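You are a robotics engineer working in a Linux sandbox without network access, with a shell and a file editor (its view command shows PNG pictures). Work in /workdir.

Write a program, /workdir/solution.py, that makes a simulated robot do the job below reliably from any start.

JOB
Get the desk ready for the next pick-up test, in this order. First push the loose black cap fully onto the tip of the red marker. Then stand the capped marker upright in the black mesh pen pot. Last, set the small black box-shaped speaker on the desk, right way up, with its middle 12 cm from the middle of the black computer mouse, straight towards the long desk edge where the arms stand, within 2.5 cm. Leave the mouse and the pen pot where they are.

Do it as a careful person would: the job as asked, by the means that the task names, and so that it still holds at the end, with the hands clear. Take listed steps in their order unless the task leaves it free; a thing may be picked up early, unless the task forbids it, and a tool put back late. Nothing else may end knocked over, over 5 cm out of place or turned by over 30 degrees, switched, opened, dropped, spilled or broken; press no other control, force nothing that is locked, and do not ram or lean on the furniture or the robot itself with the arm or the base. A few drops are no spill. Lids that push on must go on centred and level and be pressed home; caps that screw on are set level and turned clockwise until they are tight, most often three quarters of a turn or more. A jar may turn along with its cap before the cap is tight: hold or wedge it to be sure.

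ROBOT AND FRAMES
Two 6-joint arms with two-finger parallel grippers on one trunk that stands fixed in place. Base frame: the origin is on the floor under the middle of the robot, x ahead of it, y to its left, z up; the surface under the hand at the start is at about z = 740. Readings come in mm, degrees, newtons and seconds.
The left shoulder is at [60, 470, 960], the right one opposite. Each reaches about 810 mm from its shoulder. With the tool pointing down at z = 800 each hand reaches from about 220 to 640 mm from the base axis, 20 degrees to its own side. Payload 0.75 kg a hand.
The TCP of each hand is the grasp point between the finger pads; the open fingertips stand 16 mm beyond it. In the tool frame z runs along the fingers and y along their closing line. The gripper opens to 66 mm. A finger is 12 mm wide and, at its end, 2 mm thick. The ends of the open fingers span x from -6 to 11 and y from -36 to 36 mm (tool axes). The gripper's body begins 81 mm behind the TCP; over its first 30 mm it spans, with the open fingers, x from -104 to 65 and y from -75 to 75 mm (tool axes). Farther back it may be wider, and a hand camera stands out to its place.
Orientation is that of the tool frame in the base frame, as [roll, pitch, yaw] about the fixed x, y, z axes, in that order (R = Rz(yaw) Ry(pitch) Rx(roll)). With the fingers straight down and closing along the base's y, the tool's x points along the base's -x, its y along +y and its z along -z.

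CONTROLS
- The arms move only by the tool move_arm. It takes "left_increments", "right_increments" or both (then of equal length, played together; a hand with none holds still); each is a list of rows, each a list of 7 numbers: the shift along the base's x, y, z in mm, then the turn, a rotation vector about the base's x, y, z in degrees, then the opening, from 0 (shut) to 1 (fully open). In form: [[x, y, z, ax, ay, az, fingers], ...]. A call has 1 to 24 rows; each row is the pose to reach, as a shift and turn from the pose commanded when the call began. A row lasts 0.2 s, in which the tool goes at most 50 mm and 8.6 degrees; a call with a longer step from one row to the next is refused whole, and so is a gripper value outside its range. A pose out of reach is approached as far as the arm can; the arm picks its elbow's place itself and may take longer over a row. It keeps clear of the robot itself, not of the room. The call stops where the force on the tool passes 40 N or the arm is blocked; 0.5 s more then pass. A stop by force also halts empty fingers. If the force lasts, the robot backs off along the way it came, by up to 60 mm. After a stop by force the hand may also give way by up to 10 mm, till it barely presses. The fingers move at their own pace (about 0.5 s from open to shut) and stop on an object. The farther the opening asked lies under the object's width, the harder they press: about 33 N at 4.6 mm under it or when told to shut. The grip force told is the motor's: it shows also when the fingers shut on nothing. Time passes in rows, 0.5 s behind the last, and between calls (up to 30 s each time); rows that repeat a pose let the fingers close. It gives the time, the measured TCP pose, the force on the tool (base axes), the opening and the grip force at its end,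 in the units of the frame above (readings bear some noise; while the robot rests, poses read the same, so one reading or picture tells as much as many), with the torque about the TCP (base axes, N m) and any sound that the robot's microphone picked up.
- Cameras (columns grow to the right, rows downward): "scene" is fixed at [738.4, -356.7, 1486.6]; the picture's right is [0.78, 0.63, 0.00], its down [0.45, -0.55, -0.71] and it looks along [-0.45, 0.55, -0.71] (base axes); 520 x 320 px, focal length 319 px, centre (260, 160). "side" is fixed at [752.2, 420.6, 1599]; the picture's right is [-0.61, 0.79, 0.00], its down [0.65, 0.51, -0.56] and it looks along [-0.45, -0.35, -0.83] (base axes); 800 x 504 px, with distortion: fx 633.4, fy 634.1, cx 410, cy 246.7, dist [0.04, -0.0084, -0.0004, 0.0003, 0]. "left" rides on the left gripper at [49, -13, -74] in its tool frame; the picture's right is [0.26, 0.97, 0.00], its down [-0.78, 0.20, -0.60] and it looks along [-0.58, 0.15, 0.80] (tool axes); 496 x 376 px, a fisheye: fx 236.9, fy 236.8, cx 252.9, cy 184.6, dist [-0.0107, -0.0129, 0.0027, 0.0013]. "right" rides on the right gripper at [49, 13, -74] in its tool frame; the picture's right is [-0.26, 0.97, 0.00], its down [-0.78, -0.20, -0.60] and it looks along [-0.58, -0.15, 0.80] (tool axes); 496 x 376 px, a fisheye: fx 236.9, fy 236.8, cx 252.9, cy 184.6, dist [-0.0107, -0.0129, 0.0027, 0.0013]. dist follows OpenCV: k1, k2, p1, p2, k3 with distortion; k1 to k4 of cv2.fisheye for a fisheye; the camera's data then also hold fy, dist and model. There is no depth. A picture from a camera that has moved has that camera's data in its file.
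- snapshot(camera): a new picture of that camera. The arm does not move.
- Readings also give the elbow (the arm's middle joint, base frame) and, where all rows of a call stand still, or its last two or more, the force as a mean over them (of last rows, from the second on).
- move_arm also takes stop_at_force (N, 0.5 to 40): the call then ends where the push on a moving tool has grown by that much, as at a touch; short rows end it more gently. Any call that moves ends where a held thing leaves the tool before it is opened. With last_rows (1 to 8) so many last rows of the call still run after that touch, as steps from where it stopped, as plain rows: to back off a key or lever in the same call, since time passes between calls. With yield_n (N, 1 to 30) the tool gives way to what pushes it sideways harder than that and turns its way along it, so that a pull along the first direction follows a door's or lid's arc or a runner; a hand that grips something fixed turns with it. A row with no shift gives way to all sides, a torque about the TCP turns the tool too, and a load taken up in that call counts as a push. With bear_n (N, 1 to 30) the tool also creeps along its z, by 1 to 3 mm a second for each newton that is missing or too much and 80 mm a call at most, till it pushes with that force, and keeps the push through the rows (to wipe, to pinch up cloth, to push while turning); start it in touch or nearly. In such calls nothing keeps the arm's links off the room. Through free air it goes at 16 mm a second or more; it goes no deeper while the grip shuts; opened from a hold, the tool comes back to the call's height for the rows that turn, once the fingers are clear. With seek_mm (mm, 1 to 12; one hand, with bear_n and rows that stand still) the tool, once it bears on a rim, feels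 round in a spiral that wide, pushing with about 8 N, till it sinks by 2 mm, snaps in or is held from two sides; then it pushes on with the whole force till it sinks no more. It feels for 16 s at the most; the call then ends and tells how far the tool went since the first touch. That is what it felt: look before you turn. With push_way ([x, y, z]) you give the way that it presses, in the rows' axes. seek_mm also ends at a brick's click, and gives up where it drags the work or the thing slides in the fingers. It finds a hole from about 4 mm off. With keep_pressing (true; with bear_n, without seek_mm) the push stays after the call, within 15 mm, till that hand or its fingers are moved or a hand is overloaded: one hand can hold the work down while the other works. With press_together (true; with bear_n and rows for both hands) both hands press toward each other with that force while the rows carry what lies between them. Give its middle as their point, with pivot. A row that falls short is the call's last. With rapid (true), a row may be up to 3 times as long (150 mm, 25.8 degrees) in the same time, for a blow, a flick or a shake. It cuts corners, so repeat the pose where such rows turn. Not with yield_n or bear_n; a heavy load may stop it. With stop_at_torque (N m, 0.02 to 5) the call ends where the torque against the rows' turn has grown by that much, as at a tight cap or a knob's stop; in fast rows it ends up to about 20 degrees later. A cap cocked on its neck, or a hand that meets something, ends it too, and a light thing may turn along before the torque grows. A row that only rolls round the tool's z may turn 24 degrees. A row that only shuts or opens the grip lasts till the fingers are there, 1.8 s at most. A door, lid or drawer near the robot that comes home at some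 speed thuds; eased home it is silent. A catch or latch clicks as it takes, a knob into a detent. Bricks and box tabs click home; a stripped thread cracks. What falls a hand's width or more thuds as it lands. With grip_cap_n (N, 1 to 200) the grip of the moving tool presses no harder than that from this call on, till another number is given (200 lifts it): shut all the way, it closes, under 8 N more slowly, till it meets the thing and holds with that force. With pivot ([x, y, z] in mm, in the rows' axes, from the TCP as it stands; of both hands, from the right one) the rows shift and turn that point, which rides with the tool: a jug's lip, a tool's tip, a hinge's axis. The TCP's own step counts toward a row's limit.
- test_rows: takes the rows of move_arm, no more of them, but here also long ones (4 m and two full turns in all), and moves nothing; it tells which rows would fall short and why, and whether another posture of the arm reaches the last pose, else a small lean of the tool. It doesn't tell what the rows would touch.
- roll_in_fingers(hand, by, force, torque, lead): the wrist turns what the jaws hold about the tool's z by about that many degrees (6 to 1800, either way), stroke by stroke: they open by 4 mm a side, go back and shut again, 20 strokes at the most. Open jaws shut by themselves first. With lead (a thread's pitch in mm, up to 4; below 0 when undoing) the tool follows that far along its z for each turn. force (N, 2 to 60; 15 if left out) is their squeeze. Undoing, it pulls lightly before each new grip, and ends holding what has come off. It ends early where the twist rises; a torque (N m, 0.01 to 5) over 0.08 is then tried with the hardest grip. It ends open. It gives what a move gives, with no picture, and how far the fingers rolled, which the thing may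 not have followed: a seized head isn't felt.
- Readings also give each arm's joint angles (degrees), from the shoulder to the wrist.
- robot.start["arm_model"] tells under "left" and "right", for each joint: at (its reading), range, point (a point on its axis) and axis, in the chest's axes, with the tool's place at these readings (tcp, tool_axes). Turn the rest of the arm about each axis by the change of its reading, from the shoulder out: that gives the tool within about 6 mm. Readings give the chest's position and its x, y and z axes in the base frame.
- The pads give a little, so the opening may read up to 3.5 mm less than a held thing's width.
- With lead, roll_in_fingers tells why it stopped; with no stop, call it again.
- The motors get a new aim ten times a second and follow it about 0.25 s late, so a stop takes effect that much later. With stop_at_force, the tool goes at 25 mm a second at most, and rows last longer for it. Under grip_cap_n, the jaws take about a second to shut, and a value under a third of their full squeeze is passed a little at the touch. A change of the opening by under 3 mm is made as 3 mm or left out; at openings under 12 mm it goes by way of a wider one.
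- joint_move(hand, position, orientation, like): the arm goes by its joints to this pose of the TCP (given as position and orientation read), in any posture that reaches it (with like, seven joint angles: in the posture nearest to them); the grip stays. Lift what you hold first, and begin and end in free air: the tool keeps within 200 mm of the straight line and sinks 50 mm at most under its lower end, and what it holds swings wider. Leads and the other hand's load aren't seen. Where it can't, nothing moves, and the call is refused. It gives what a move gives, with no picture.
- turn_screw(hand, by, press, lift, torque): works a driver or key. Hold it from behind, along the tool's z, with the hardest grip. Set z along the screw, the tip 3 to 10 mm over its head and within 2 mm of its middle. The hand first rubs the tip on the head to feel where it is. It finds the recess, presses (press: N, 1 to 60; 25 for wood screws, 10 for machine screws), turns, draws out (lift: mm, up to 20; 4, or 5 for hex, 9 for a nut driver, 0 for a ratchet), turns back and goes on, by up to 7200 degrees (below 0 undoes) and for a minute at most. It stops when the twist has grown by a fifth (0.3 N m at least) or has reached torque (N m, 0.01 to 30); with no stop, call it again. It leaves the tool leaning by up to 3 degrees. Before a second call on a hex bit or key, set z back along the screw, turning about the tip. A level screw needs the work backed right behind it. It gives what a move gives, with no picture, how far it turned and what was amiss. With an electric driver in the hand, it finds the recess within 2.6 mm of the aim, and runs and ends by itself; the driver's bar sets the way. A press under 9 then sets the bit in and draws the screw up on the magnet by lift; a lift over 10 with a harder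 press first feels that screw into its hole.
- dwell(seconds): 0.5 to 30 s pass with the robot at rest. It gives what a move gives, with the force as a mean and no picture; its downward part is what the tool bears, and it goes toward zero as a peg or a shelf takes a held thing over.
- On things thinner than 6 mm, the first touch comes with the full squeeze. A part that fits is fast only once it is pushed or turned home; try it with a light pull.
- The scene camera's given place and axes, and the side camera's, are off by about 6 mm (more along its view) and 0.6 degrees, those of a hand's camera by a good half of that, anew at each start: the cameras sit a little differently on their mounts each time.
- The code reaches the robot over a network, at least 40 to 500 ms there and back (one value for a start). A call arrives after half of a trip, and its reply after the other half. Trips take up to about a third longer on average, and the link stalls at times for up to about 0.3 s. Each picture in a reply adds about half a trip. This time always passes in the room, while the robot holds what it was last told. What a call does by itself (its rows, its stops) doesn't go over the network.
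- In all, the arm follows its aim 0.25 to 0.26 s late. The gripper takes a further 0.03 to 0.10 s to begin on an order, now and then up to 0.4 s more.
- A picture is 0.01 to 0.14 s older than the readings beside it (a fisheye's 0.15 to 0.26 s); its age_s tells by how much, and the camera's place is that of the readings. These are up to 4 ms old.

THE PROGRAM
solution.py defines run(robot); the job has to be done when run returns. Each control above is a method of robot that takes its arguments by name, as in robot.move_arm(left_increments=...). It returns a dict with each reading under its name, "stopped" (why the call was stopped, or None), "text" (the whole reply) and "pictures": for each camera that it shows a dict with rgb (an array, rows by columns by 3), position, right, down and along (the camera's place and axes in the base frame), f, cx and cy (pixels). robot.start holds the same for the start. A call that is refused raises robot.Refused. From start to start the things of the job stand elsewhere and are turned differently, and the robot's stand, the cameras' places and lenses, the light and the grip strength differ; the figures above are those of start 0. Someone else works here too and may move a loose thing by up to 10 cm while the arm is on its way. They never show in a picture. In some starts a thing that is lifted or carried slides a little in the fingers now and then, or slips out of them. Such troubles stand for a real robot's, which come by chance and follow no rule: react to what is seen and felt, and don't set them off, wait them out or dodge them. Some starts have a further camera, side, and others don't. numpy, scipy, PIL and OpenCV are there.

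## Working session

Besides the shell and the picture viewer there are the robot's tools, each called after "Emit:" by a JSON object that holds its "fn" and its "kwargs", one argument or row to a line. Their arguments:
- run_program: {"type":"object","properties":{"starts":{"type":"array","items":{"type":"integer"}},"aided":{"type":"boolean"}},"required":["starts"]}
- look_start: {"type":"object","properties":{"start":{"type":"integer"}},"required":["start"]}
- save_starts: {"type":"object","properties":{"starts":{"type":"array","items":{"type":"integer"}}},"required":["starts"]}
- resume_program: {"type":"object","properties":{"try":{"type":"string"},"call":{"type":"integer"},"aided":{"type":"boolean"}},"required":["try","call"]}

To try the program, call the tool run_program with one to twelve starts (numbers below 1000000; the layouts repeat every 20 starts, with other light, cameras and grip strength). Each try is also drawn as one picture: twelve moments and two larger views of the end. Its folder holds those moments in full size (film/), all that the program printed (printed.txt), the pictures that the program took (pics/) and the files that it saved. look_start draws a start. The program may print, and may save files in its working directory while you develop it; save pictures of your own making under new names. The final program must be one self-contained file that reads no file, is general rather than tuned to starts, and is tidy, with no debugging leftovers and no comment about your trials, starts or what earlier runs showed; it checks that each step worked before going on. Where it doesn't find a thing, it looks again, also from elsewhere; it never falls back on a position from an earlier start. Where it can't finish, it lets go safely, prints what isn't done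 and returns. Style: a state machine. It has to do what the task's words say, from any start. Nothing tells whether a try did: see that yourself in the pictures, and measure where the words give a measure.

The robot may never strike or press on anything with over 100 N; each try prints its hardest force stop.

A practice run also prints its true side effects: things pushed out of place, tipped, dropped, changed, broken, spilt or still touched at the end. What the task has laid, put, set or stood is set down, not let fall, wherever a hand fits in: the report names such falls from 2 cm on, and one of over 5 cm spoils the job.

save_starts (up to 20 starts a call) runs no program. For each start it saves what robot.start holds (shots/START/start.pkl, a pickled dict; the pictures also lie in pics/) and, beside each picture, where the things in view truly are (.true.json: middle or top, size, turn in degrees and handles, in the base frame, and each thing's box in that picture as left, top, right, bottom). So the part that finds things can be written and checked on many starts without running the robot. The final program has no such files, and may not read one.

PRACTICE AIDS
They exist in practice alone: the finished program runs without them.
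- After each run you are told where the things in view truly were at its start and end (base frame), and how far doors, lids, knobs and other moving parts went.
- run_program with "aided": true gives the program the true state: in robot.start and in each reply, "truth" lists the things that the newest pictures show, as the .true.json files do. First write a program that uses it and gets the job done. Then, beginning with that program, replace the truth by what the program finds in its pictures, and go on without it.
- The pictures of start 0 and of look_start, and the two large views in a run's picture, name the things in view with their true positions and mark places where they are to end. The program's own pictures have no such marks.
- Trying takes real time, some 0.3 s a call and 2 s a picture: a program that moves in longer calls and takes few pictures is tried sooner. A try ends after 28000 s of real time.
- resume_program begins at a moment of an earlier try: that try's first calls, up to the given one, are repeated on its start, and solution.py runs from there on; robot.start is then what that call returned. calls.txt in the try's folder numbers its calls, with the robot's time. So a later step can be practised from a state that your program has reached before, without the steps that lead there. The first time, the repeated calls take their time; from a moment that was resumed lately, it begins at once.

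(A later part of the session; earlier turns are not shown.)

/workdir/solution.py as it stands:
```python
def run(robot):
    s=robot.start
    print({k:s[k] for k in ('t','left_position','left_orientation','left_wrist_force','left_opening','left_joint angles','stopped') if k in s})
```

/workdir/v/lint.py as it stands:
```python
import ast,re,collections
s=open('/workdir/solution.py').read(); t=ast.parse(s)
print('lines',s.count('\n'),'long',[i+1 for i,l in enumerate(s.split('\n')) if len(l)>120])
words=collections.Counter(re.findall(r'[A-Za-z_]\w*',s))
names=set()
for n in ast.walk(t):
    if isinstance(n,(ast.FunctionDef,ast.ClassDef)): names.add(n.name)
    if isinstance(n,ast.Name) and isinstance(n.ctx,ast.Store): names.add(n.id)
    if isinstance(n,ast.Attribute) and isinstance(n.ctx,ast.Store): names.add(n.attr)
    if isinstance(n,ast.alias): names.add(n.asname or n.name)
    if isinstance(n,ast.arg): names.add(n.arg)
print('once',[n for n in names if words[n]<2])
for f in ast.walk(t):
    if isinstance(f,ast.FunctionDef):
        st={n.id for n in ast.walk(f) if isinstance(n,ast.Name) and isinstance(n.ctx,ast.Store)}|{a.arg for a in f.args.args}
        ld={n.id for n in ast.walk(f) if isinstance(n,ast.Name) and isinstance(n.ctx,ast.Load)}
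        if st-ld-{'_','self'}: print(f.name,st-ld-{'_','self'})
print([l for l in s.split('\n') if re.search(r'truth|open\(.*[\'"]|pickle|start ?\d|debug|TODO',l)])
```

Emit:
{"fn": "resume_program", "kwargs": {
  "try": "060_start404",
  "call": 52
}}

```text
start 404: the program ran to its end; ended at 119 s after 0 calls; force stops 0; side effects: none; picture: runs/063_start404/film.png
truly, at the start (base frame, mm): red marker middle [463.0, 50.0, 746.0], turned -90.0 degrees; pen pot middle [325.0, 84.0, 789.0], turned 171.0 degrees; small speaker middle [510.0, 162.0, 750.0], turned 103.0 degrees; desk top [645.0, -300.0, 740.0], turned -90.0 degrees; computer mouse middle [677.0, 40.0, 760.0], turned -89.0 degrees; red marker cap middle [550.0, 30.0, 765.0], turned -90.0 degrees
truly, at the end (base frame, mm): red marker middle [318.0, -89.0, 746.0], turned -151.0 degrees; pen pot middle [325.0, 84.0, 789.0], turned 171.0 degrees; small speaker middle [510.0, 162.0, 750.0], turned 103.0 degrees; desk top [645.0, -300.0, 740.0], turned -90.0 degrees; computer mouse middle [677.0, 40.0, 760.0], turned -89.0 degrees; red marker cap middle [550.0, 30.0, 765.0], turned -90.0 degrees; small usb plug middle [642.0, -312.0, 772.0], turned -2.0 degrees; usb cable middle [715.0, -185.0, 747.0]; first signal lead middle [584.0, -520.0, 779.0]; menu mouse button middle [707.0, 29.0, 762.0], turned to -0.0 degrees (shut 0.0, open 2.0); scroll wheel middle [708.0, 42.0, 761.0], turned to -0.0 degrees (shut 0.0, open 360.0); main mouse button middle [704.0, 54.0, 763.0], turned to -0.0 degrees (shut 0.0, open 2.0); wide tape strip middle [600.0, -476.0, 740.0], turned -90.0 degrees; wired breadboard middle [576.0, -545.0, 744.0], turned -70.0 degrees; plain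 tape flag middle [628.0, -502.0, 781.0], turned -107.0 degrees; round power plug middle [695.0, -334.0, 774.0], turned -2.0 degrees
truly, parts that move: menu mouse button turns from 0 (shut) to 2 (open) degrees: -0 at the start, -0 to -0 on the way, -0 at the end; scroll wheel turns from 0 (shut) to 360 (open) degrees: -0 at the start, -0 to -0 on the way, -0 at the end; main mouse button turns from 0 (shut) to 2 (open) degrees: -0 at the start, -0 to -0 on the way, -0 at the end
{'t': 118.7, 'left_position': [331.8, -109.6, 764.4], 'left_orientation': [-179.2, 13.5, 120.2], 'left_wrist_force': [-9.1, 20.4, 0.2], 'left_opening': 30.4, 'left_joint angles': [65.0, 67.3, 0.0, 34.6, -0.5, 64.6, 5.2], 'stopped': None}
```

```bash
cd /workdir && cp keep_060.py solution.py && python3 v/lint.py; cmp solution.py keep_060.py && wc -l solution.py
```

```text
lines 1949 long []
once []
[]
1949 solution.py
```

Emit:
{"fn": "run_program", "kwargs": {
  "starts": [412,413,414,415,416,417,418,419,420,421,422,423],
  "aided": false
}}

```text
start 412: the program ran to its end; ended at 515 s after 249 calls; force stops 0; side effects: none; picture: runs/064_start412/film.png
truly, at the start (base frame, mm): red marker middle [413.0, -50.0, 746.0], turned -90.0 degrees; pen pot middle [320.0, 239.0, 789.0], turned 173.0 degrees; small speaker middle [554.0, 105.0, 750.0], turned -147.0 degrees; desk top [595.0, -400.0, 740.0], turned -90.0 degrees; computer mouse middle [604.0, -84.0, 760.0], turned -89.0 degrees; red marker cap middle [500.0, -70.0, 765.0], turned -90.0 degrees; mouse mat middle [520.0, 270.0, 742.0], turned -87.0 degrees
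truly, at the end (base frame, mm): red marker middle [309.0, 219.0, 807.0], turned -113.0 degrees; pen pot middle [320.0, 239.0, 789.0], turned 173.0 degrees; small speaker middle [486.0, -94.0, 750.0], turned -148.0 degrees; desk top [595.0, -400.0, 740.0], turned -90.0 degrees; computer mouse middle [604.0, -84.0, 760.0], turned -89.0 degrees; red marker cap middle [304.0, 210.0, 856.0], turned -132.0 degrees; mouse mat middle [520.0, 270.0, 742.0], turned -87.0 degrees; small usb plug middle [592.0, -412.0, 772.0], turned -2.0 degrees; board usb socket middle [591.0, -449.0, 772.0], slid to 0.0 (shut 0.0, open 0.0); menu mouse button middle [634.0, -96.0, 762.0], turned to -0.0 degrees (shut 0.0, open 2.0); scroll wheel middle [635.0, -83.0, 761.0], turned to -0.0 degrees (shut 0.0, open 360.0); main mouse button middle [630.0, -71.0, 763.0], turned to -0.0 degrees (shut 0.0, open 2.0); usb cable middle [665.0, -285.0, 747.0]; round power plug middle [645.0, -434.0, 774.0], turned -2.0 degrees
truly, parts that move: main mouse button turns from 0 (shut) to 2 (open) degrees: -0 at the start, -0 to -0 on the way, -0 at the end; scroll wheel turns from 0 (shut) to 360 (open) degrees: -0 at the start, -0 to -0 on the way, -0 at the end; menu mouse button turns from 0 (shut) to 2 (open) degrees: -0 at the start, -0 to -0 on the way, -0 at the end; back arrow key slides from 0 (shut) to 2 (open) mm: -0 at the start, -0 to -0 on the way, -0 at the end; second alt key slides from 0 (shut) to 2 (open) mm: -0 at the start, -0 to -0 on the way, -0 at the end; down arrow key slides from 0 (shut) to 2 (open) mm: -0 at the start, -0 to -0 on the way, -0 at the end; second ctrl key slides from 0 (shut) to 2 (open) mm: -0 at the start, -0 to -0 on the way, -0 at the end; board power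 socket slides from 0 (shut) to 0 (open) mm: 0 at the start, 0 to 0 on the way, 0 at the end
The desk is ready.

start 413: the program ran to its end; ended at 372 s after 235 calls; force stops 0; side effects: none; picture: runs/064_start413/film.png
truly, at the start (base frame, mm): red marker middle [463.0, 50.0, 746.0], turned -90.0 degrees; pen pot middle [452.0, 180.0, 789.0], turned -35.0 degrees; small speaker middle [674.0, 130.0, 750.0], turned -30.0 degrees; desk top [645.0, -300.0, 740.0], turned -90.0 degrees; computer mouse middle [665.0, -49.0, 760.0], turned -89.0 degrees; red marker cap middle [550.0, 30.0, 765.0], turned -90.0 degrees
truly, at the end (base frame, mm): red marker middle [450.0, 168.0, 807.0], turned -98.0 degrees; pen pot middle [452.0, 180.0, 789.0], turned -35.0 degrees; small speaker middle [547.0, -55.0, 750.0], turned -40.0 degrees; desk top [645.0, -300.0, 740.0], turned -90.0 degrees; computer mouse middle [665.0, -49.0, 760.0], turned -89.0 degrees; red marker cap middle [450.0, 168.0, 857.0], turned -169.0 degrees; mouse mat middle [570.0, 370.0, 742.0], turned -87.0 degrees; small usb plug middle [642.0, -312.0, 772.0], turned -2.0 degrees; seventh lead plug middle [676.0, -389.0, 785.0], turned -92.0 degrees; first signal lead middle [584.0, -520.0, 779.0]; first lead plug middle [556.0, -526.0, 756.0], turned -70.0 degrees; round power plug middle [695.0, -334.0, 774.0], turned -2.0 degrees; green circuit board middle [676.0, -393.0, 769.0], turned -92.0 degrees; wide tape strip middle [600.0, -476.0, 740.0], turned -90.0 degrees; board power socket middle [695.0, -350.0, 774.0], slid to 0.0 (shut 0.0, open 0.0)
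truly, parts that move: main mouse button turns from 0 (shut) to 2 (open) degrees: -0 at the start, -0 to -0 on the way, -0 at the end; scroll wheel turns from 0 (shut) to 360 (open) degrees: -0 at the start, -0 to -0 on the way, -0 at the end; menu mouse button turns from 0 (shut) to 2 (open) degrees: -0 at the start, -0 to -0 on the way, -0 at the end; back arrow key slides from 0 (shut) to 2 (open) mm: -0 at the start, -0 to -0 on the way, -0 at the end; down arrow key slides from 0 (shut) to 2 (open) mm: -0 at the start, -0 to -0 on the way, -0 at the end; second alt key slides from 0 (shut) to 2 (open) mm: -0 at the start, -0 to -0 on the way, -0 at the end; second ctrl key slides from 0 (shut) to 2 (open) mm: -0 at the start, -0 to -0 on the way, -0 at the end; board power socket slides from 0 (shut) to 0 (open) mm: 0 at the start, 0 to 0 on the way, 0 at the end
The desk is ready.

start 414: the program ran to its end; ended at 426 s after 296 calls; force stops 0; side effects: none; picture: runs/064_start414/film.png
truly, at the start (base frame, mm): red marker middle [413.0, -50.0, 746.0], turned -90.0 degrees; pen pot middle [297.0, 88.0, 789.0], turned -51.0 degrees; small speaker middle [490.0, 101.0, 750.0], turned -113.0 degrees; desk top [595.0, -400.0, 740.0], turned -90.0 degrees; computer mouse middle [476.0, -202.0, 760.0], turned -89.0 degrees; menu mouse button middle [506.0, -214.0, 762.0], turned to -0.0 degrees (shut 0.0, open 2.0); main mouse button middle [502.0, -189.0, 763.0], turned to -0.0 degrees (shut 0.0, open 2.0); scroll wheel middle [507.0, -201.0, 761.0], turned to -0.0 degrees (shut 0.0, open 360.0); red marker cap middle [500.0, -70.0, 765.0], turned -90.0 degrees; small usb plug middle [592.0, -412.0, 772.0], turned -2.0 degrees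; mouse mat middle [520.0, 270.0, 742.0], turned -87.0 degrees; usb cable middle [665.0, -285.0, 747.0]; round power plug middle [645.0, -434.0, 774.0], turned -2.0 degrees; board power socket middle [645.0, -450.0, 774.0], slid to 0.0 (shut 0.0, open 0.0); green circuit board middle [626.0, -493.0, 769.0], turned -92.0 degrees
truly, at the end (base frame, mm): red marker middle [301.0, 66.0, 807.0], turned -52.0 degrees; pen pot middle [297.0, 88.0, 789.0], turned -51.0 degrees; small speaker middle [352.0, -204.0, 750.0], turned 129.0 degrees; desk top [595.0, -400.0, 740.0], turned -90.0 degrees; computer mouse middle [476.0, -202.0, 760.0], turned -89.0 degrees; red marker cap middle [302.0, 54.0, 856.0], turned 37.0 degrees; menu mouse button middle [506.0, -214.0, 762.0], turned to -0.0 degrees (shut 0.0, open 2.0); main mouse button middle [502.0, -189.0, 763.0], turned to -0.0 degrees (shut 0.0, open 2.0); scroll wheel middle [507.0, -201.0, 761.0], turned to -0.0 degrees (shut 0.0, open 360.0); mouse mat middle [520.0, 270.0, 742.0], turned -87.0 degrees; small usb plug middle [592.0, -412.0, 772.0], turned -2.0 degrees; usb cable middle [665.0, -285.0, 747.0]; round power plug middle [645.0, -434.0, 774.0], turned -2.0 degrees; board power socket middle [645.0, -450.0, 774.0], slid to 0.0 (shut 0.0, open 0.0); seventh lead plug middle [626.0, -489.0, 785.0], turned -92.0 degrees; eighth lead plug middle [618.0, -500.0, 785.0], turned -92.0 degrees
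truly, parts that move: menu mouse button turns from 0 (shut) to 2 (open) degrees: -0 at the start, -0 to -0 on the way, -0 at the end; main mouse button turns from 0 (shut) to 2 (open) degrees: -0 at the start, -0 to -0 on the way, -0 at the end; scroll wheel turns from 0 (shut) to 360 (open) degrees: -0 at the start, -0 to -0 on the way, -0 at the end; board power socket slides from 0 (shut) to 0 (open) mm: 0 at the start, 0 to 0 on the way, 0 at the end; second charger bay slides from 0 (shut) to 0 (open) mm: -0 at the start, -0 to -0 on the way, -0 at the end; space key slides from 0 (shut) to 2 (open) mm: -0 at the start, -0 to -0 on the way, -0 at the end; first charger bay slides from 0 (shut) to 0 (open) mm: -0 at the start, -0 to -0 on the way, -0 at the end; second shift key slides from 0 (shut) to 2 (open) mm: -0 at the start, -0 to -0 on the way, -0 at the end
The desk is ready.

start 415: the program ran to its end; ended at 636 s after 363 calls; force stops 0; side effects: none; picture: runs/064_start415/film.png
truly, at the start (base frame, mm): red marker middle [413.0, 0.0, 746.0], turned -90.0 degrees; pen pot middle [328.0, 128.0, 789.0], turned 178.0 degrees; small speaker middle [452.0, 123.0, 750.0], turned 170.0 degrees; desk top [595.0, -350.0, 740.0], turned -90.0 degrees; computer mouse middle [553.0, -145.0, 760.0], turned -89.0 degrees; red marker cap middle [500.0, -20.0, 765.0], turned -90.0 degrees; main mouse button middle [579.0, -132.0, 763.0], turned to -0.0 degrees (shut 0.0, open 2.0); scroll wheel middle [584.0, -144.0, 761.0], turned to -0.0 degrees (shut 0.0, open 360.0); menu mouse button middle [583.0, -157.0, 762.0], turned to -0.0 degrees (shut 0.0, open 2.0); mouse mat middle [520.0, 320.0, 742.0], turned -87.0 degrees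; small usb plug middle [592.0, -362.0, 772.0], turned -2.0 degrees; usb cable middle [665.0, -235.0, 747.0]
truly, at the end (base frame, mm): red marker middle [314.0, 108.0, 807.0], turned -129.0 degrees; pen pot middle [328.0, 128.0, 789.0], turned 178.0 degrees; small speaker middle [437.0, -147.0, 750.0], turned -33.0 degrees; desk top [595.0, -350.0, 740.0], turned -90.0 degrees; computer mouse middle [553.0, -145.0, 760.0], turned -89.0 degrees; red marker cap middle [309.0, 101.0, 856.0], turned -146.0 degrees; mouse mat middle [520.0, 320.0, 742.0], turned -87.0 degrees; menu mouse button middle [583.0, -157.0, 762.0], turned to -0.0 degrees (shut 0.0, open 2.0); main mouse button middle [579.0, -132.0, 763.0], turned to -0.0 degrees (shut 0.0, open 2.0); scroll wheel middle [584.0, -144.0, 761.0], turned to -0.0 degrees (shut 0.0, open 360.0); small usb plug middle [592.0, -362.0, 772.0], turned -2.0 degrees; board usb socket middle [591.0, -399.0, 772.0], slid to 0.0 (shut 0.0, open 0.0); round power plug middle [645.0, -384.0, 774.0], turned -2.0 degrees; seventh lead plug middle [626.0, -438.0, 785.0], turned -92.0 degrees; eighth lead plug middle [619.0, -450.0, 785.0], turned -92.0 degrees; usb cable middle [665.0, -235.0, 747.0]
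truly, parts that move: main mouse button turns from 0 (shut) to 2 (open) degrees: -0 at the start, -0 to -0 on the way, -0 at the end; scroll wheel turns from 0 (shut) to 360 (open) degrees: -0 at the start, -0 to -0 on the way, -0 at the end; menu mouse button turns from 0 (shut) to 2 (open) degrees: -0 at the start, -0 to -0 on the way, -0 at the end; board usb socket slides from 0 (shut) to 0 (open) mm: 0 at the start, 0 to 0 on the way, 0 at the end; second alt key slides from 0 (shut) to 2 (open) mm: -0 at the start, -0 to -0 on the way, -0 at the end; down arrow key slides from 0 (shut) to 2 (open) mm: -0 at the start, -0 to -0 on the way, -0 at the end; second ctrl key slides from 0 (shut) to 2 (open) mm: -0 at the start, -0 to -0 on the way, -0 at the end; space key slides from 0 (shut) to 2 (open) mm: -0 at the start, -0 to -0 on the way, -0 at the end
fetch_speaker: the speaker is not where it was
The desk is ready.

start 416: the program ran to its end; ended at 435 s after 246 calls; force stops 0; side effects: none; picture: runs/064_start416/film.png
truly, at the start (base frame, mm): red marker middle [463.0, 0.0, 746.0], turned -90.0 degrees; pen pot middle [398.0, 265.0, 789.0], turned 84.0 degrees; small speaker middle [451.0, 61.0, 750.0], turned 46.0 degrees; desk top [645.0, -350.0, 740.0], turned -90.0 degrees; computer mouse middle [679.0, -36.0, 760.0], turned -89.0 degrees; mouse mat middle [570.0, 320.0, 742.0], turned -87.0 degrees; red marker cap middle [550.0, -20.0, 765.0], turned -90.0 degrees
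truly, at the end (base frame, mm): red marker middle [394.0, 242.0, 807.0], turned -97.0 degrees; pen pot middle [398.0, 265.0, 789.0], turned 84.0 degrees; small speaker middle [562.0, -35.0, 750.0], turned 58.0 degrees; desk top [645.0, -350.0, 740.0], turned -90.0 degrees; computer mouse middle [679.0, -36.0, 760.0], turned -89.0 degrees; red marker cap middle [393.0, 232.0, 856.0], turned -121.0 degrees; mouse mat middle [570.0, 320.0, 742.0], turned -87.0 degrees; small usb plug middle [642.0, -362.0, 772.0], turned -2.0 degrees
truly, parts that move: main mouse button turns from 0 (shut) to 2 (open) degrees: -0 at the start, -0 to -0 on the way, -0 at the end; menu mouse button turns from 0 (shut) to 2 (open) degrees: -0 at the start, -0 to -0 on the way, -0 at the end; scroll wheel turns from 0 (shut) to 360 (open) degrees: -0 at the start, -0 to -0 on the way, -0 at the end; back arrow key slides from 0 (shut) to 2 (open) mm: -0 at the start, -0 to -0 on the way, -0 at the end; down arrow key slides from 0 (shut) to 2 (open) mm: -0 at the start, -0 to -0 on the way, -0 at the end; second alt key slides from 0 (shut) to 2 (open) mm: -0 at the start, -0 to -0 on the way, -0 at the end; second ctrl key slides from 0 (shut) to 2 (open) mm: -0 at the start, -0 to -0 on the way, -0 at the end; space key slides from 0 (shut) to 2 (open) mm: -0 at the start, -0 to -0 on the way, -0 at the end
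The desk is ready.

start 417: the program ran to its end; ended at 485 s after 316 calls; force stops 0; side effects: none; picture: runs/064_start417/film.png
truly, at the start (base frame, mm): red marker middle [413.0, -50.0, 746.0], turned -90.0 degrees; pen pot middle [284.0, 133.0, 789.0], turned -39.0 degrees; small speaker middle [640.0, 74.0, 750.0], turned -74.0 degrees; desk top [595.0, -400.0, 740.0], turned -90.0 degrees; computer mouse middle [615.0, -205.0, 760.0], turned -89.0 degrees; red marker cap middle [500.0, -70.0, 765.0], turned -90.0 degrees; main mouse button middle [641.0, -192.0, 763.0], turned to -0.0 degrees (shut 0.0, open 2.0); scroll wheel middle [646.0, -204.0, 761.0], turned to -0.0 degrees (shut 0.0, open 360.0); menu mouse button middle [645.0, -217.0, 762.0], turned to -0.0 degrees (shut 0.0, open 2.0); mouse mat middle [520.0, 270.0, 742.0], turned -87.0 degrees
truly, at the end (base frame, mm): red marker middle [265.0, 118.0, 807.0], turned -131.0 degrees; pen pot middle [284.0, 133.0, 789.0], turned -39.0 degrees; small speaker middle [496.0, -200.0, 750.0], turned 142.0 degrees; desk top [595.0, -400.0, 740.0], turned -90.0 degrees; computer mouse middle [615.0, -205.0, 760.0], turned -89.0 degrees; red marker cap middle [260.0, 112.0, 857.0], turned -31.0 degrees; mouse mat middle [520.0, 270.0, 742.0], turned -87.0 degrees; small usb plug middle [592.0, -412.0, 772.0], turned -2.0 degrees; main mouse button middle [641.0, -192.0, 763.0], turned to -0.0 degrees (shut 0.0, open 2.0); menu mouse button middle [645.0, -217.0, 762.0], turned to -0.0 degrees (shut 0.0, open 2.0); scroll wheel middle [646.0, -204.0, 761.0], turned to -0.0 degrees (shut 0.0, open 360.0); usb cable middle [665.0, -285.0, 747.0]; round power plug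 middle [645.0, -434.0, 774.0], turned -2.0 degrees; board power socket middle [645.0, -450.0, 774.0], slid to 0.0 (shut 0.0, open 0.0); seventh lead plug middle [626.0, -488.0, 785.0], turned -92.0 degrees; eighth lead plug middle [619.0, -500.0, 785.0], turned -92.0 degrees
truly, parts that move: main mouse button turns from 0 (shut) to 2 (open) degrees: -0 at the start, -0 to -0 on the way, -0 at the end; scroll wheel turns from 0 (shut) to 360 (open) degrees: -0 at the start, -0 to -0 on the way, -0 at the end; menu mouse button turns from 0 (shut) to 2 (open) degrees: -0 at the start, -0 to -0 on the way, -0 at the end; back arrow key slides from 0 (shut) to 2 (open) mm: -0 at the start, -0 to -0 on the way, -0 at the end; second alt key slides from 0 (shut) to 2 (open) mm: -0 at the start, -0 to -0 on the way, -0 at the end; down arrow key slides from 0 (shut) to 2 (open) mm: -0 at the start, -0 to -0 on the way, -0 at the end; space key slides from 0 (shut) to 2 (open) mm: -0 at the start, -0 to -0 on the way, -0 at the end; board power socket slides from 0 (shut) to 0 (open) mm: 0 at the start, 0 to 0 on the way, 0 at the end
fetch_parts: moved meanwhile: marker
The desk is ready.

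start 418: the program ran to its end; ended at 478 s after 292 calls; force stops 0; side effects: none; picture: runs/064_start418/film.png
truly, at the start (base frame, mm): red marker middle [413.0, -50.0, 746.0], turned -90.0 degrees; pen pot middle [405.0, 29.0, 789.0], turned -83.0 degrees; small speaker middle [632.0, 80.0, 750.0], turned 54.0 degrees; computer mouse middle [467.0, -124.0, 760.0], turned -89.0 degrees; main mouse button middle [493.0, -111.0, 763.0], turned to -0.0 degrees (shut 0.0, open 2.0); menu mouse button middle [497.0, -136.0, 762.0], turned to -0.0 degrees (shut 0.0, open 2.0); scroll wheel middle [498.0, -123.0, 761.0], turned to -0.0 degrees (shut 0.0, open 360.0); red marker cap middle [500.0, -70.0, 765.0], turned -90.0 degrees; mouse mat middle [520.0, 270.0, 742.0], turned -87.0 degrees
truly, at the end (base frame, mm): red marker middle [383.0, 18.0, 807.0], turned -147.0 degrees; pen pot middle [405.0, 29.0, 789.0], turned -83.0 degrees; small speaker middle [345.0, -123.0, 750.0], turned 48.0 degrees; desk top [595.0, -400.0, 740.0], turned -90.0 degrees; computer mouse middle [467.0, -124.0, 760.0], turned -89.0 degrees; red marker cap middle [376.0, 13.0, 857.0], turned -135.0 degrees; menu mouse button middle [497.0, -136.0, 762.0], turned to -0.0 degrees (shut 0.0, open 2.0); scroll wheel middle [498.0, -123.0, 761.0], turned to -0.0 degrees (shut 0.0, open 360.0); main mouse button middle [493.0, -111.0, 763.0], turned to -0.0 degrees (shut 0.0, open 2.0); mouse mat middle [520.0, 270.0, 742.0], turned -87.0 degrees; small usb plug middle [592.0, -412.0, 772.0], turned -2.0 degrees; usb cable middle [665.0, -285.0, 747.0]; round power plug middle [645.0, -434.0, 774.0], turned -2.0 degrees; board power socket middle [645.0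, -450.0, 774.0], slid to 0.0 (shut 0.0, open 0.0); seventh lead plug middle [626.0, -488.0, 785.0], turned -92.0 degrees; eighth lead plug middle [619.0, -500.0, 785.0], turned -92.0 degrees
truly, parts that move: main mouse button turns from 0 (shut) to 2 (open) degrees: -0 at the start, -0 to -0 on the way, -0 at the end; menu mouse button turns from 0 (shut) to 2 (open) degrees: -0 at the start, -0 to -0 on the way, -0 at the end; scroll wheel turns from 0 (shut) to 360 (open) degrees: -0 at the start, -0 to -0 on the way, -0 at the end; board power socket slides from 0 (shut) to 0 (open) mm: 0 at the start, 0 to 0 on the way, 0 at the end; back arrow key slides from 0 (shut) to 2 (open) mm: -0 at the start, -0 to -0 on the way, -0 at the end; down arrow key slides from 0 (shut) to 2 (open) mm: -0 at the start, -0 to -0 on the way, -0 at the end; forward arrow key slides from 0 (shut) to 2 (open) mm: -0 at the start, -0 to -0 on the way, -0 at the end; second ctrl key slides from 0 (shut) to 2 (open) mm: -0 at the start, -0 to -0 on the way, -0 at the end
The desk is ready.

start 419: the program ran to its end; ended at 542 s after 332 calls; force stops 0; side effects: none; picture: runs/064_start419/film.png
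truly, at the start (base frame, mm): red marker middle [463.0, 0.0, 746.0], turned -90.0 degrees; pen pot middle [392.0, 183.0, 789.0], turned -180.0 degrees; small speaker middle [483.0, 158.0, 750.0], turned -125.0 degrees; desk top [645.0, -350.0, 740.0], turned -90.0 degrees; computer mouse middle [561.0, -103.0, 760.0], turned -89.0 degrees; red marker cap middle [550.0, -20.0, 765.0], turned -90.0 degrees; main mouse button middle [587.0, -90.0, 763.0], turned to -0.0 degrees (shut 0.0, open 2.0); scroll wheel middle [592.0, -102.0, 761.0], turned to -0.0 degrees (shut 0.0, open 360.0); menu mouse button middle [591.0, -115.0, 762.0], turned to -0.0 degrees (shut 0.0, open 2.0); mouse mat middle [570.0, 320.0, 742.0], turned -87.0 degrees
truly, at the end (base frame, mm): red marker middle [378.0, 163.0, 807.0], turned -122.0 degrees; pen pot middle [392.0, 183.0, 789.0], turned -180.0 degrees; small speaker middle [441.0, -108.0, 750.0], turned -19.0 degrees; desk top [645.0, -350.0, 740.0], turned -90.0 degrees; computer mouse middle [561.0, -103.0, 760.0], turned -89.0 degrees; red marker cap middle [374.0, 156.0, 857.0], turned -49.0 degrees; mouse mat middle [570.0, 320.0, 742.0], turned -87.0 degrees; menu mouse button middle [591.0, -115.0, 762.0], turned to -0.0 degrees (shut 0.0, open 2.0); scroll wheel middle [592.0, -102.0, 761.0], turned to -0.0 degrees (shut 0.0, open 360.0); main mouse button middle [587.0, -90.0, 763.0], turned to -0.0 degrees (shut 0.0, open 2.0); small usb plug middle [642.0, -362.0, 772.0], turned -2.0 degrees
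truly, parts that move: main mouse button turns from 0 (shut) to 2 (open) degrees: -0 at the start, -0 to -0 on the way, -0 at the end; scroll wheel turns from 0 (shut) to 360 (open) degrees: -0 at the start, -0 to -0 on the way, -0 at the end; menu mouse button turns from 0 (shut) to 2 (open) degrees: -0 at the start, -0 to -0 on the way, -0 at the end; space key slides from 0 (shut) to 2 (open) mm: -0 at the start, -0 to -0 on the way, -0 at the end; alt key slides from 0 (shut) to 2 (open) mm: -0 at the start, -0 to -0 on the way, -0 at the end; menu key slides from 0 (shut) to 2 (open) mm: -0 at the start, -0 to -0 on the way, -0 at the end; fn key slides from 0 (shut) to 2 (open) mm: -0 at the start, -0 to -0 on the way, -0 at the end; ctrl key slides from 0 (shut) to 2 (open) mm: -0 at the start, -0 to -0 on the way, -0 at the end
fetch_parts: moved meanwhile: marker
fetch_parts: the hand cannot get at the cap
The desk is ready.

start 420: the program ran to its end; ended at 502 s after 312 calls; force stops 1, the hardest at 40 N; side effects: none; picture: runs/064_start420/film.png
truly, at the start (base frame, mm): red marker middle [463.0, 50.0, 746.0], turned -90.0 degrees; pen pot middle [360.0, 299.0, 789.0], turned -23.0 degrees; small speaker middle [591.0, 209.0, 750.0], turned 121.0 degrees; desk top [645.0, -300.0, 740.0], turned -90.0 degrees; computer mouse middle [556.0, -44.0, 760.0], turned -89.0 degrees; red marker cap middle [550.0, 30.0, 765.0], turned -90.0 degrees; main mouse button middle [582.0, -30.0, 763.0], turned to -0.0 degrees (shut 0.0, open 2.0); menu mouse button middle [586.0, -55.0, 762.0], turned to -0.0 degrees (shut 0.0, open 2.0); scroll wheel middle [587.0, -42.0, 761.0], turned to -0.0 degrees (shut 0.0, open 360.0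); mouse mat middle [570.0, 370.0, 742.0], turned -87.0 degrees
truly, at the end (base frame, mm): red marker middle [379.0, 315.0, 807.0], turned 44.0 degrees; pen pot middle [360.0, 299.0, 789.0], turned -23.0 degrees; small speaker middle [427.0, -37.0, 750.0], turned 126.0 degrees; desk top [645.0, -300.0, 740.0], turned -90.0 degrees; computer mouse middle [556.0, -44.0, 760.0], turned -89.0 degrees; red marker cap middle [384.0, 320.0, 857.0], turned 14.0 degrees; mouse mat middle [570.0, 370.0, 742.0], turned -87.0 degrees; menu mouse button middle [586.0, -55.0, 762.0], turned to -0.0 degrees (shut 0.0, open 2.0); small usb plug middle [642.0, -312.0, 772.0], turned -2.0 degrees; scroll wheel middle [587.0, -42.0, 761.0], turned to -0.0 degrees (shut 0.0, open 360.0); main mouse button middle [582.0, -30.0, 763.0], turned to -0.0 degrees (shut 0.0, open 2.0); green circuit board middle [676.0, -393.0, 769.0], turned -92.0 degrees; first signal lead middle [584.0, -520.0, 779.0]; first lead plug middle [556.0, -526.0, 756.0], turned -70.0 degrees; wide tape strip middle [600.0, -476.0, 740.0], turned -90.0 degrees
truly, parts that move: main mouse button turns from 0 (shut) to 2 (open) degrees: -0 at the start, -0 to -0 on the way, -0 at the end; menu mouse button turns from 0 (shut) to 2 (open) degrees: -0 at the start, -0 to -0 on the way, -0 at the end; scroll wheel turns from 0 (shut) to 360 (open) degrees: -0 at the start, -0 to -0 on the way, -0 at the end; second alt key slides from 0 (shut) to 2 (open) mm: -0 at the start, -0 to -0 on the way, -0 at the end; second ctrl key slides from 0 (shut) to 2 (open) mm: -0 at the start, -0 to -0 on the way, -0 at the end; space key slides from 0 (shut) to 2 (open) mm: -0 at the start, -0 to -0 on the way, -0 at the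 end; alt key slides from 0 (shut) to 2 (open) mm: -0 at the start, -0 to -0 on the way, -0 at the end; comma key slides from 0 (shut) to 2 (open) mm: -0 at the start, -0 to -0 on the way, -0 at the end
fetch_parts: moved meanwhile: marker
place_speaker: stopped in row 8 (left hand): the force on the tool passed its limit at 40 N (the readings are from after the stop); the commanded pose is now the measured one
The desk is ready.

start 421: the program ran to its end; ended at 505 s after 300 calls; force stops 0; side effects: none; picture: runs/064_start421/film.png
truly, at the start (base frame, mm): red marker middle [413.0, 0.0, 746.0], turned -90.0 degrees; pen pot middle [437.0, 79.0, 789.0], turned 167.0 degrees; small speaker middle [646.0, 113.0, 750.0], turned 170.0 degrees; desk top [595.0, -350.0, 740.0], turned -90.0 degrees; computer mouse middle [505.0, -84.0, 760.0], turned -89.0 degrees; red marker cap middle [500.0, -20.0, 765.0], turned -90.0 degrees; mouse mat middle [520.0, 320.0, 742.0], turned -87.0 degrees; main mouse button middle [531.0, -71.0, 763.0], turned to -0.0 degrees (shut 0.0, open 2.0); menu mouse button middle [535.0, -96.0, 762.0], turned to -0.0 degrees (shut 0.0, open 2.0); scroll wheel middle [536.0, -83.0, 761.0], turned to -0.0 degrees (shut 0.0, open 360.0)
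truly, at the end (base frame, mm): red marker middle [459.0, 134.0, 807.0], turned 14.0 degrees; pen pot middle [482.0, 139.0, 789.0], turned 167.0 degrees; small speaker middle [646.0, 113.0, 750.0], turned 170.0 degrees; desk top [595.0, -350.0, 740.0], turned -90.0 degrees; computer mouse middle [505.0, -84.0, 760.0], turned -89.0 degrees; red marker cap middle [449.0, 132.0, 856.0], turned -13.0 degrees; mouse mat middle [520.0, 320.0, 742.0], turned -87.0 degrees; first signal lead middle [534.0, -570.0, 779.0]; small usb plug middle [592.0, -362.0, 772.0], turned -2.0 degrees; second signal lead middle [535.0, -603.0, 789.0]; wide tape strip middle [551.0, -526.0, 740.0], turned -90.0 degrees; plain tape flag middle [578.0, -552.0, 781.0], turned -107.0 degrees; wired breadboard middle [526.0, -594.0, 744.0], turned -70.0 degrees; input tape flag middle [583.0, -614.0, 817.0], turned -92.0 degrees; green circuit board middle [626.0, -443.0, 769.0], turned -92.0 degrees; second board lead middle [629.0, -524.0, 812.0]
truly, parts that move: main mouse button turns from 0 (shut) to 2 (open) degrees: -0 at the start, -0 to -0 on the way, -0 at the end; menu mouse button turns from 0 (shut) to 2 (open) degrees: -0 at the start, -0 to -0 on the way, -0 at the end; scroll wheel turns from 0 (shut) to 360 (open) degrees: -0 at the start, -0 to -0 on the way, -0 at the end; board power socket slides from 0 (shut) to 0 (open) mm: 0 at the start, 0 to 0 on the way, 0 at the end; board usb socket slides from 0 (shut) to 0 (open) mm: 0 at the start, 0 to 0 on the way, 0 at the end; space key slides from 0 (shut) to 2 (open) mm: -0 at the start, -0 to -0 on the way, -0 at the end; second alt key slides from 0 (shut) to 2 (open) mm: -0 at the start, -0 to -0 on the way, -0 at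 the end; back arrow key slides from 0 (shut) to 2 (open) mm: -0 at the start, -0 to -0 on the way, -0 at the end
fetch_parts: moved meanwhile: pot
fetch_speaker: the hand cannot get at the speaker
fetch_speaker: the hand cannot get at the speaker
fetch_speaker: the hand cannot get at the speaker
fetch_speaker: the hand cannot get at the speaker
fetch_speaker: the hand cannot get at the speaker
fetch_speaker: the hand cannot get at the speaker
fetch_speaker: the hand cannot get at the speaker
fetch_speaker: the hand cannot get at the speaker
fetch_speaker: the hand cannot get at the speaker
fetch_speaker: the hand cannot get at the speaker
fetch_speaker: the hand cannot get at the speaker
fetch_speaker: the hand cannot get at the speaker
fetch_speaker: the hand cannot get at the speaker
Not done: setting the speaker down before the mouse

start 422: the program ran to its end; ended at 389 s after 229 calls; force stops 0; side effects: none; picture: runs/064_start422/film.png
truly, at the start (base frame, mm): red marker middle [413.0, 50.0, 746.0], turned -90.0 degrees; pen pot middle [408.0, 158.0, 789.0], turned -68.0 degrees; small speaker middle [608.0, 171.0, 750.0], turned 144.0 degrees; desk top [595.0, -300.0, 740.0], turned -90.0 degrees; computer mouse middle [468.0, -105.0, 760.0], turned -89.0 degrees; main mouse button middle [494.0, -92.0, 763.0], turned to -0.0 degrees (shut 0.0, open 2.0); scroll wheel middle [499.0, -104.0, 761.0], turned to -0.0 degrees (shut 0.0, open 360.0); menu mouse button middle [498.0, -117.0, 762.0], turned to -0.0 degrees (shut 0.0, open 2.0); red marker cap middle [500.0, 30.0, 765.0], turned -90.0 degrees
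truly, at the end (base frame, mm): red marker middle [408.0, 145.0, 807.0], turned -104.0 degrees; pen pot middle [408.0, 158.0, 789.0], turned -68.0 degrees; small speaker middle [350.0, -105.0, 750.0], turned 116.0 degrees; desk top [595.0, -300.0, 740.0], turned -90.0 degrees; computer mouse middle [468.0, -105.0, 760.0], turned -89.0 degrees; red marker cap middle [408.0, 145.0, 857.0], turned -170.0 degrees; menu mouse button middle [498.0, -117.0, 762.0], turned to -0.0 degrees (shut 0.0, open 2.0); scroll wheel middle [499.0, -104.0, 761.0], turned to -0.0 degrees (shut 0.0, open 360.0); main mouse button middle [494.0, -92.0, 763.0], turned to -0.0 degrees (shut 0.0, open 2.0); small usb plug middle [592.0, -312.0, 772.0], turned -2.0 degrees; board usb socket middle [591.0, -349.0, 772.0], slid to 0.0 (shut 0.0, open 0.0); mouse mat middle [520.0, 370.0, 742.0], turned -87.0 degrees; seventh lead plug middle [626.0, -389.0, 785.0], turned -92.0 degrees; round power plug middle [645.0, -334.0, 774.0], turned -2.0 degrees; green circuit board middle [626.0, -393.0, 769.0], turned -92.0 degrees; board power socket middle [645.0, -350.0, 774.0], slid to 0.0 (shut 0.0, open 0.0)
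truly, parts that move: main mouse button turns from 0 (shut) to 2 (open) degrees: -0 at the start, -0 to -0 on the way, -0 at the end; scroll wheel turns from 0 (shut) to 360 (open) degrees: -0 at the start, -0 to -0 on the way, -0 at the end; menu mouse button turns from 0 (shut) to 2 (open) degrees: -0 at the start, -0 to -0 on the way, -0 at the end; board usb socket slides from 0 (shut) to 0 (open) mm: 0 at the start, 0 to 0 on the way, 0 at the end; back arrow key slides from 0 (shut) to 2 (open) mm: -0 at the start, -0 to -0 on the way, -0 at the end; down arrow key slides from 0 (shut) to 2 (open) mm: -0 at the start, -0 to -0 on the way, -0 at the end; second alt key slides from 0 (shut) to 2 (open) mm: -0 at the start, -0 to -0 on the way, -0 at the end; second ctrl key slides from 0 (shut) to 2 (open) mm: -0 at the start, -0 to -0 on the way, -0 at the end
The desk is ready.

start 423: the program ran to its end; ended at 441 s after 287 calls; force stops 0; side effects: none; picture: runs/064_start423/film.png
truly, at the start (base frame, mm): red marker middle [413.0, 0.0, 746.0], turned -90.0 degrees; pen pot middle [324.0, 212.0, 789.0], turned 33.0 degrees; small speaker middle [645.0, 99.0, 750.0], turned -97.0 degrees; desk top [595.0, -350.0, 740.0], turned -90.0 degrees; computer mouse middle [637.0, -138.0, 760.0], turned -89.0 degrees; red marker cap middle [500.0, -20.0, 765.0], turned -90.0 degrees; mouse mat middle [520.0, 320.0, 742.0], turned -87.0 degrees
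truly, at the end (base frame, mm): red marker middle [347.0, 217.0, 807.0], turned 14.0 degrees; pen pot middle [324.0, 212.0, 789.0], turned 33.0 degrees; small speaker middle [514.0, -139.0, 750.0], turned -140.0 degrees; desk top [595.0, -350.0, 740.0], turned -90.0 degrees; computer mouse middle [637.0, -138.0, 760.0], turned -89.0 degrees; red marker cap middle [356.0, 220.0, 856.0], turned -2.0 degrees; mouse mat middle [520.0, 320.0, 742.0], turned -87.0 degrees; small usb plug middle [592.0, -362.0, 772.0], turned -2.0 degrees; round power plug middle [645.0, -384.0, 774.0], turned -2.0 degrees; seventh lead plug middle [626.0, -439.0, 785.0], turned -92.0 degrees; eighth lead plug middle [618.0, -450.0, 785.0], turned -92.0 degrees; usb cable middle [665.0, -235.0, 747.0]; board power socket middle [645.0, -400.0, 774.0], slid to 0.0 (shut 0.0, open 0.0); green circuit board middle [626.0, -443.0, 769.0], turned -92.0 degrees; menu mouse button middle [667.0, -149.0, 762.0], turned to -0.0 degrees (shut 0.0, open 2.0); main mouse button middle [663.0, -124.0, 763.0], turned to -0.0 degrees (shut 0.0, open 2.0)
truly, parts that move: main mouse button turns from 0 (shut) to 2 (open) degrees: -0 at the start, -0 to -0 on the way, -0 at the end; menu mouse button turns from 0 (shut) to 2 (open) degrees: -0 at the start, -0 to -0 on the way, -0 at the end; back arrow key slides from 0 (shut) to 2 (open) mm: -0 at the start, -0 to -0 on the way, -0 at the end; second alt key slides from 0 (shut) to 2 (open) mm: -0 at the start, -0 to -0 on the way, -0 at the end; down arrow key slides from 0 (shut) to 2 (open) mm: -0 at the start, -0 to -0 on the way, -0 at the end; second ctrl key slides from 0 (shut) to 2 (open) mm: -0 at the start, -0 to -0 on the way, -0 at the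 end; space key slides from 0 (shut) to 2 (open) mm: -0 at the start, -0 to -0 on the way, -0 at the end; board power socket slides from 0 (shut) to 0 (open) mm: 0 at the start, 0 to 0 on the way, 0 at the end
The desk is ready.
```

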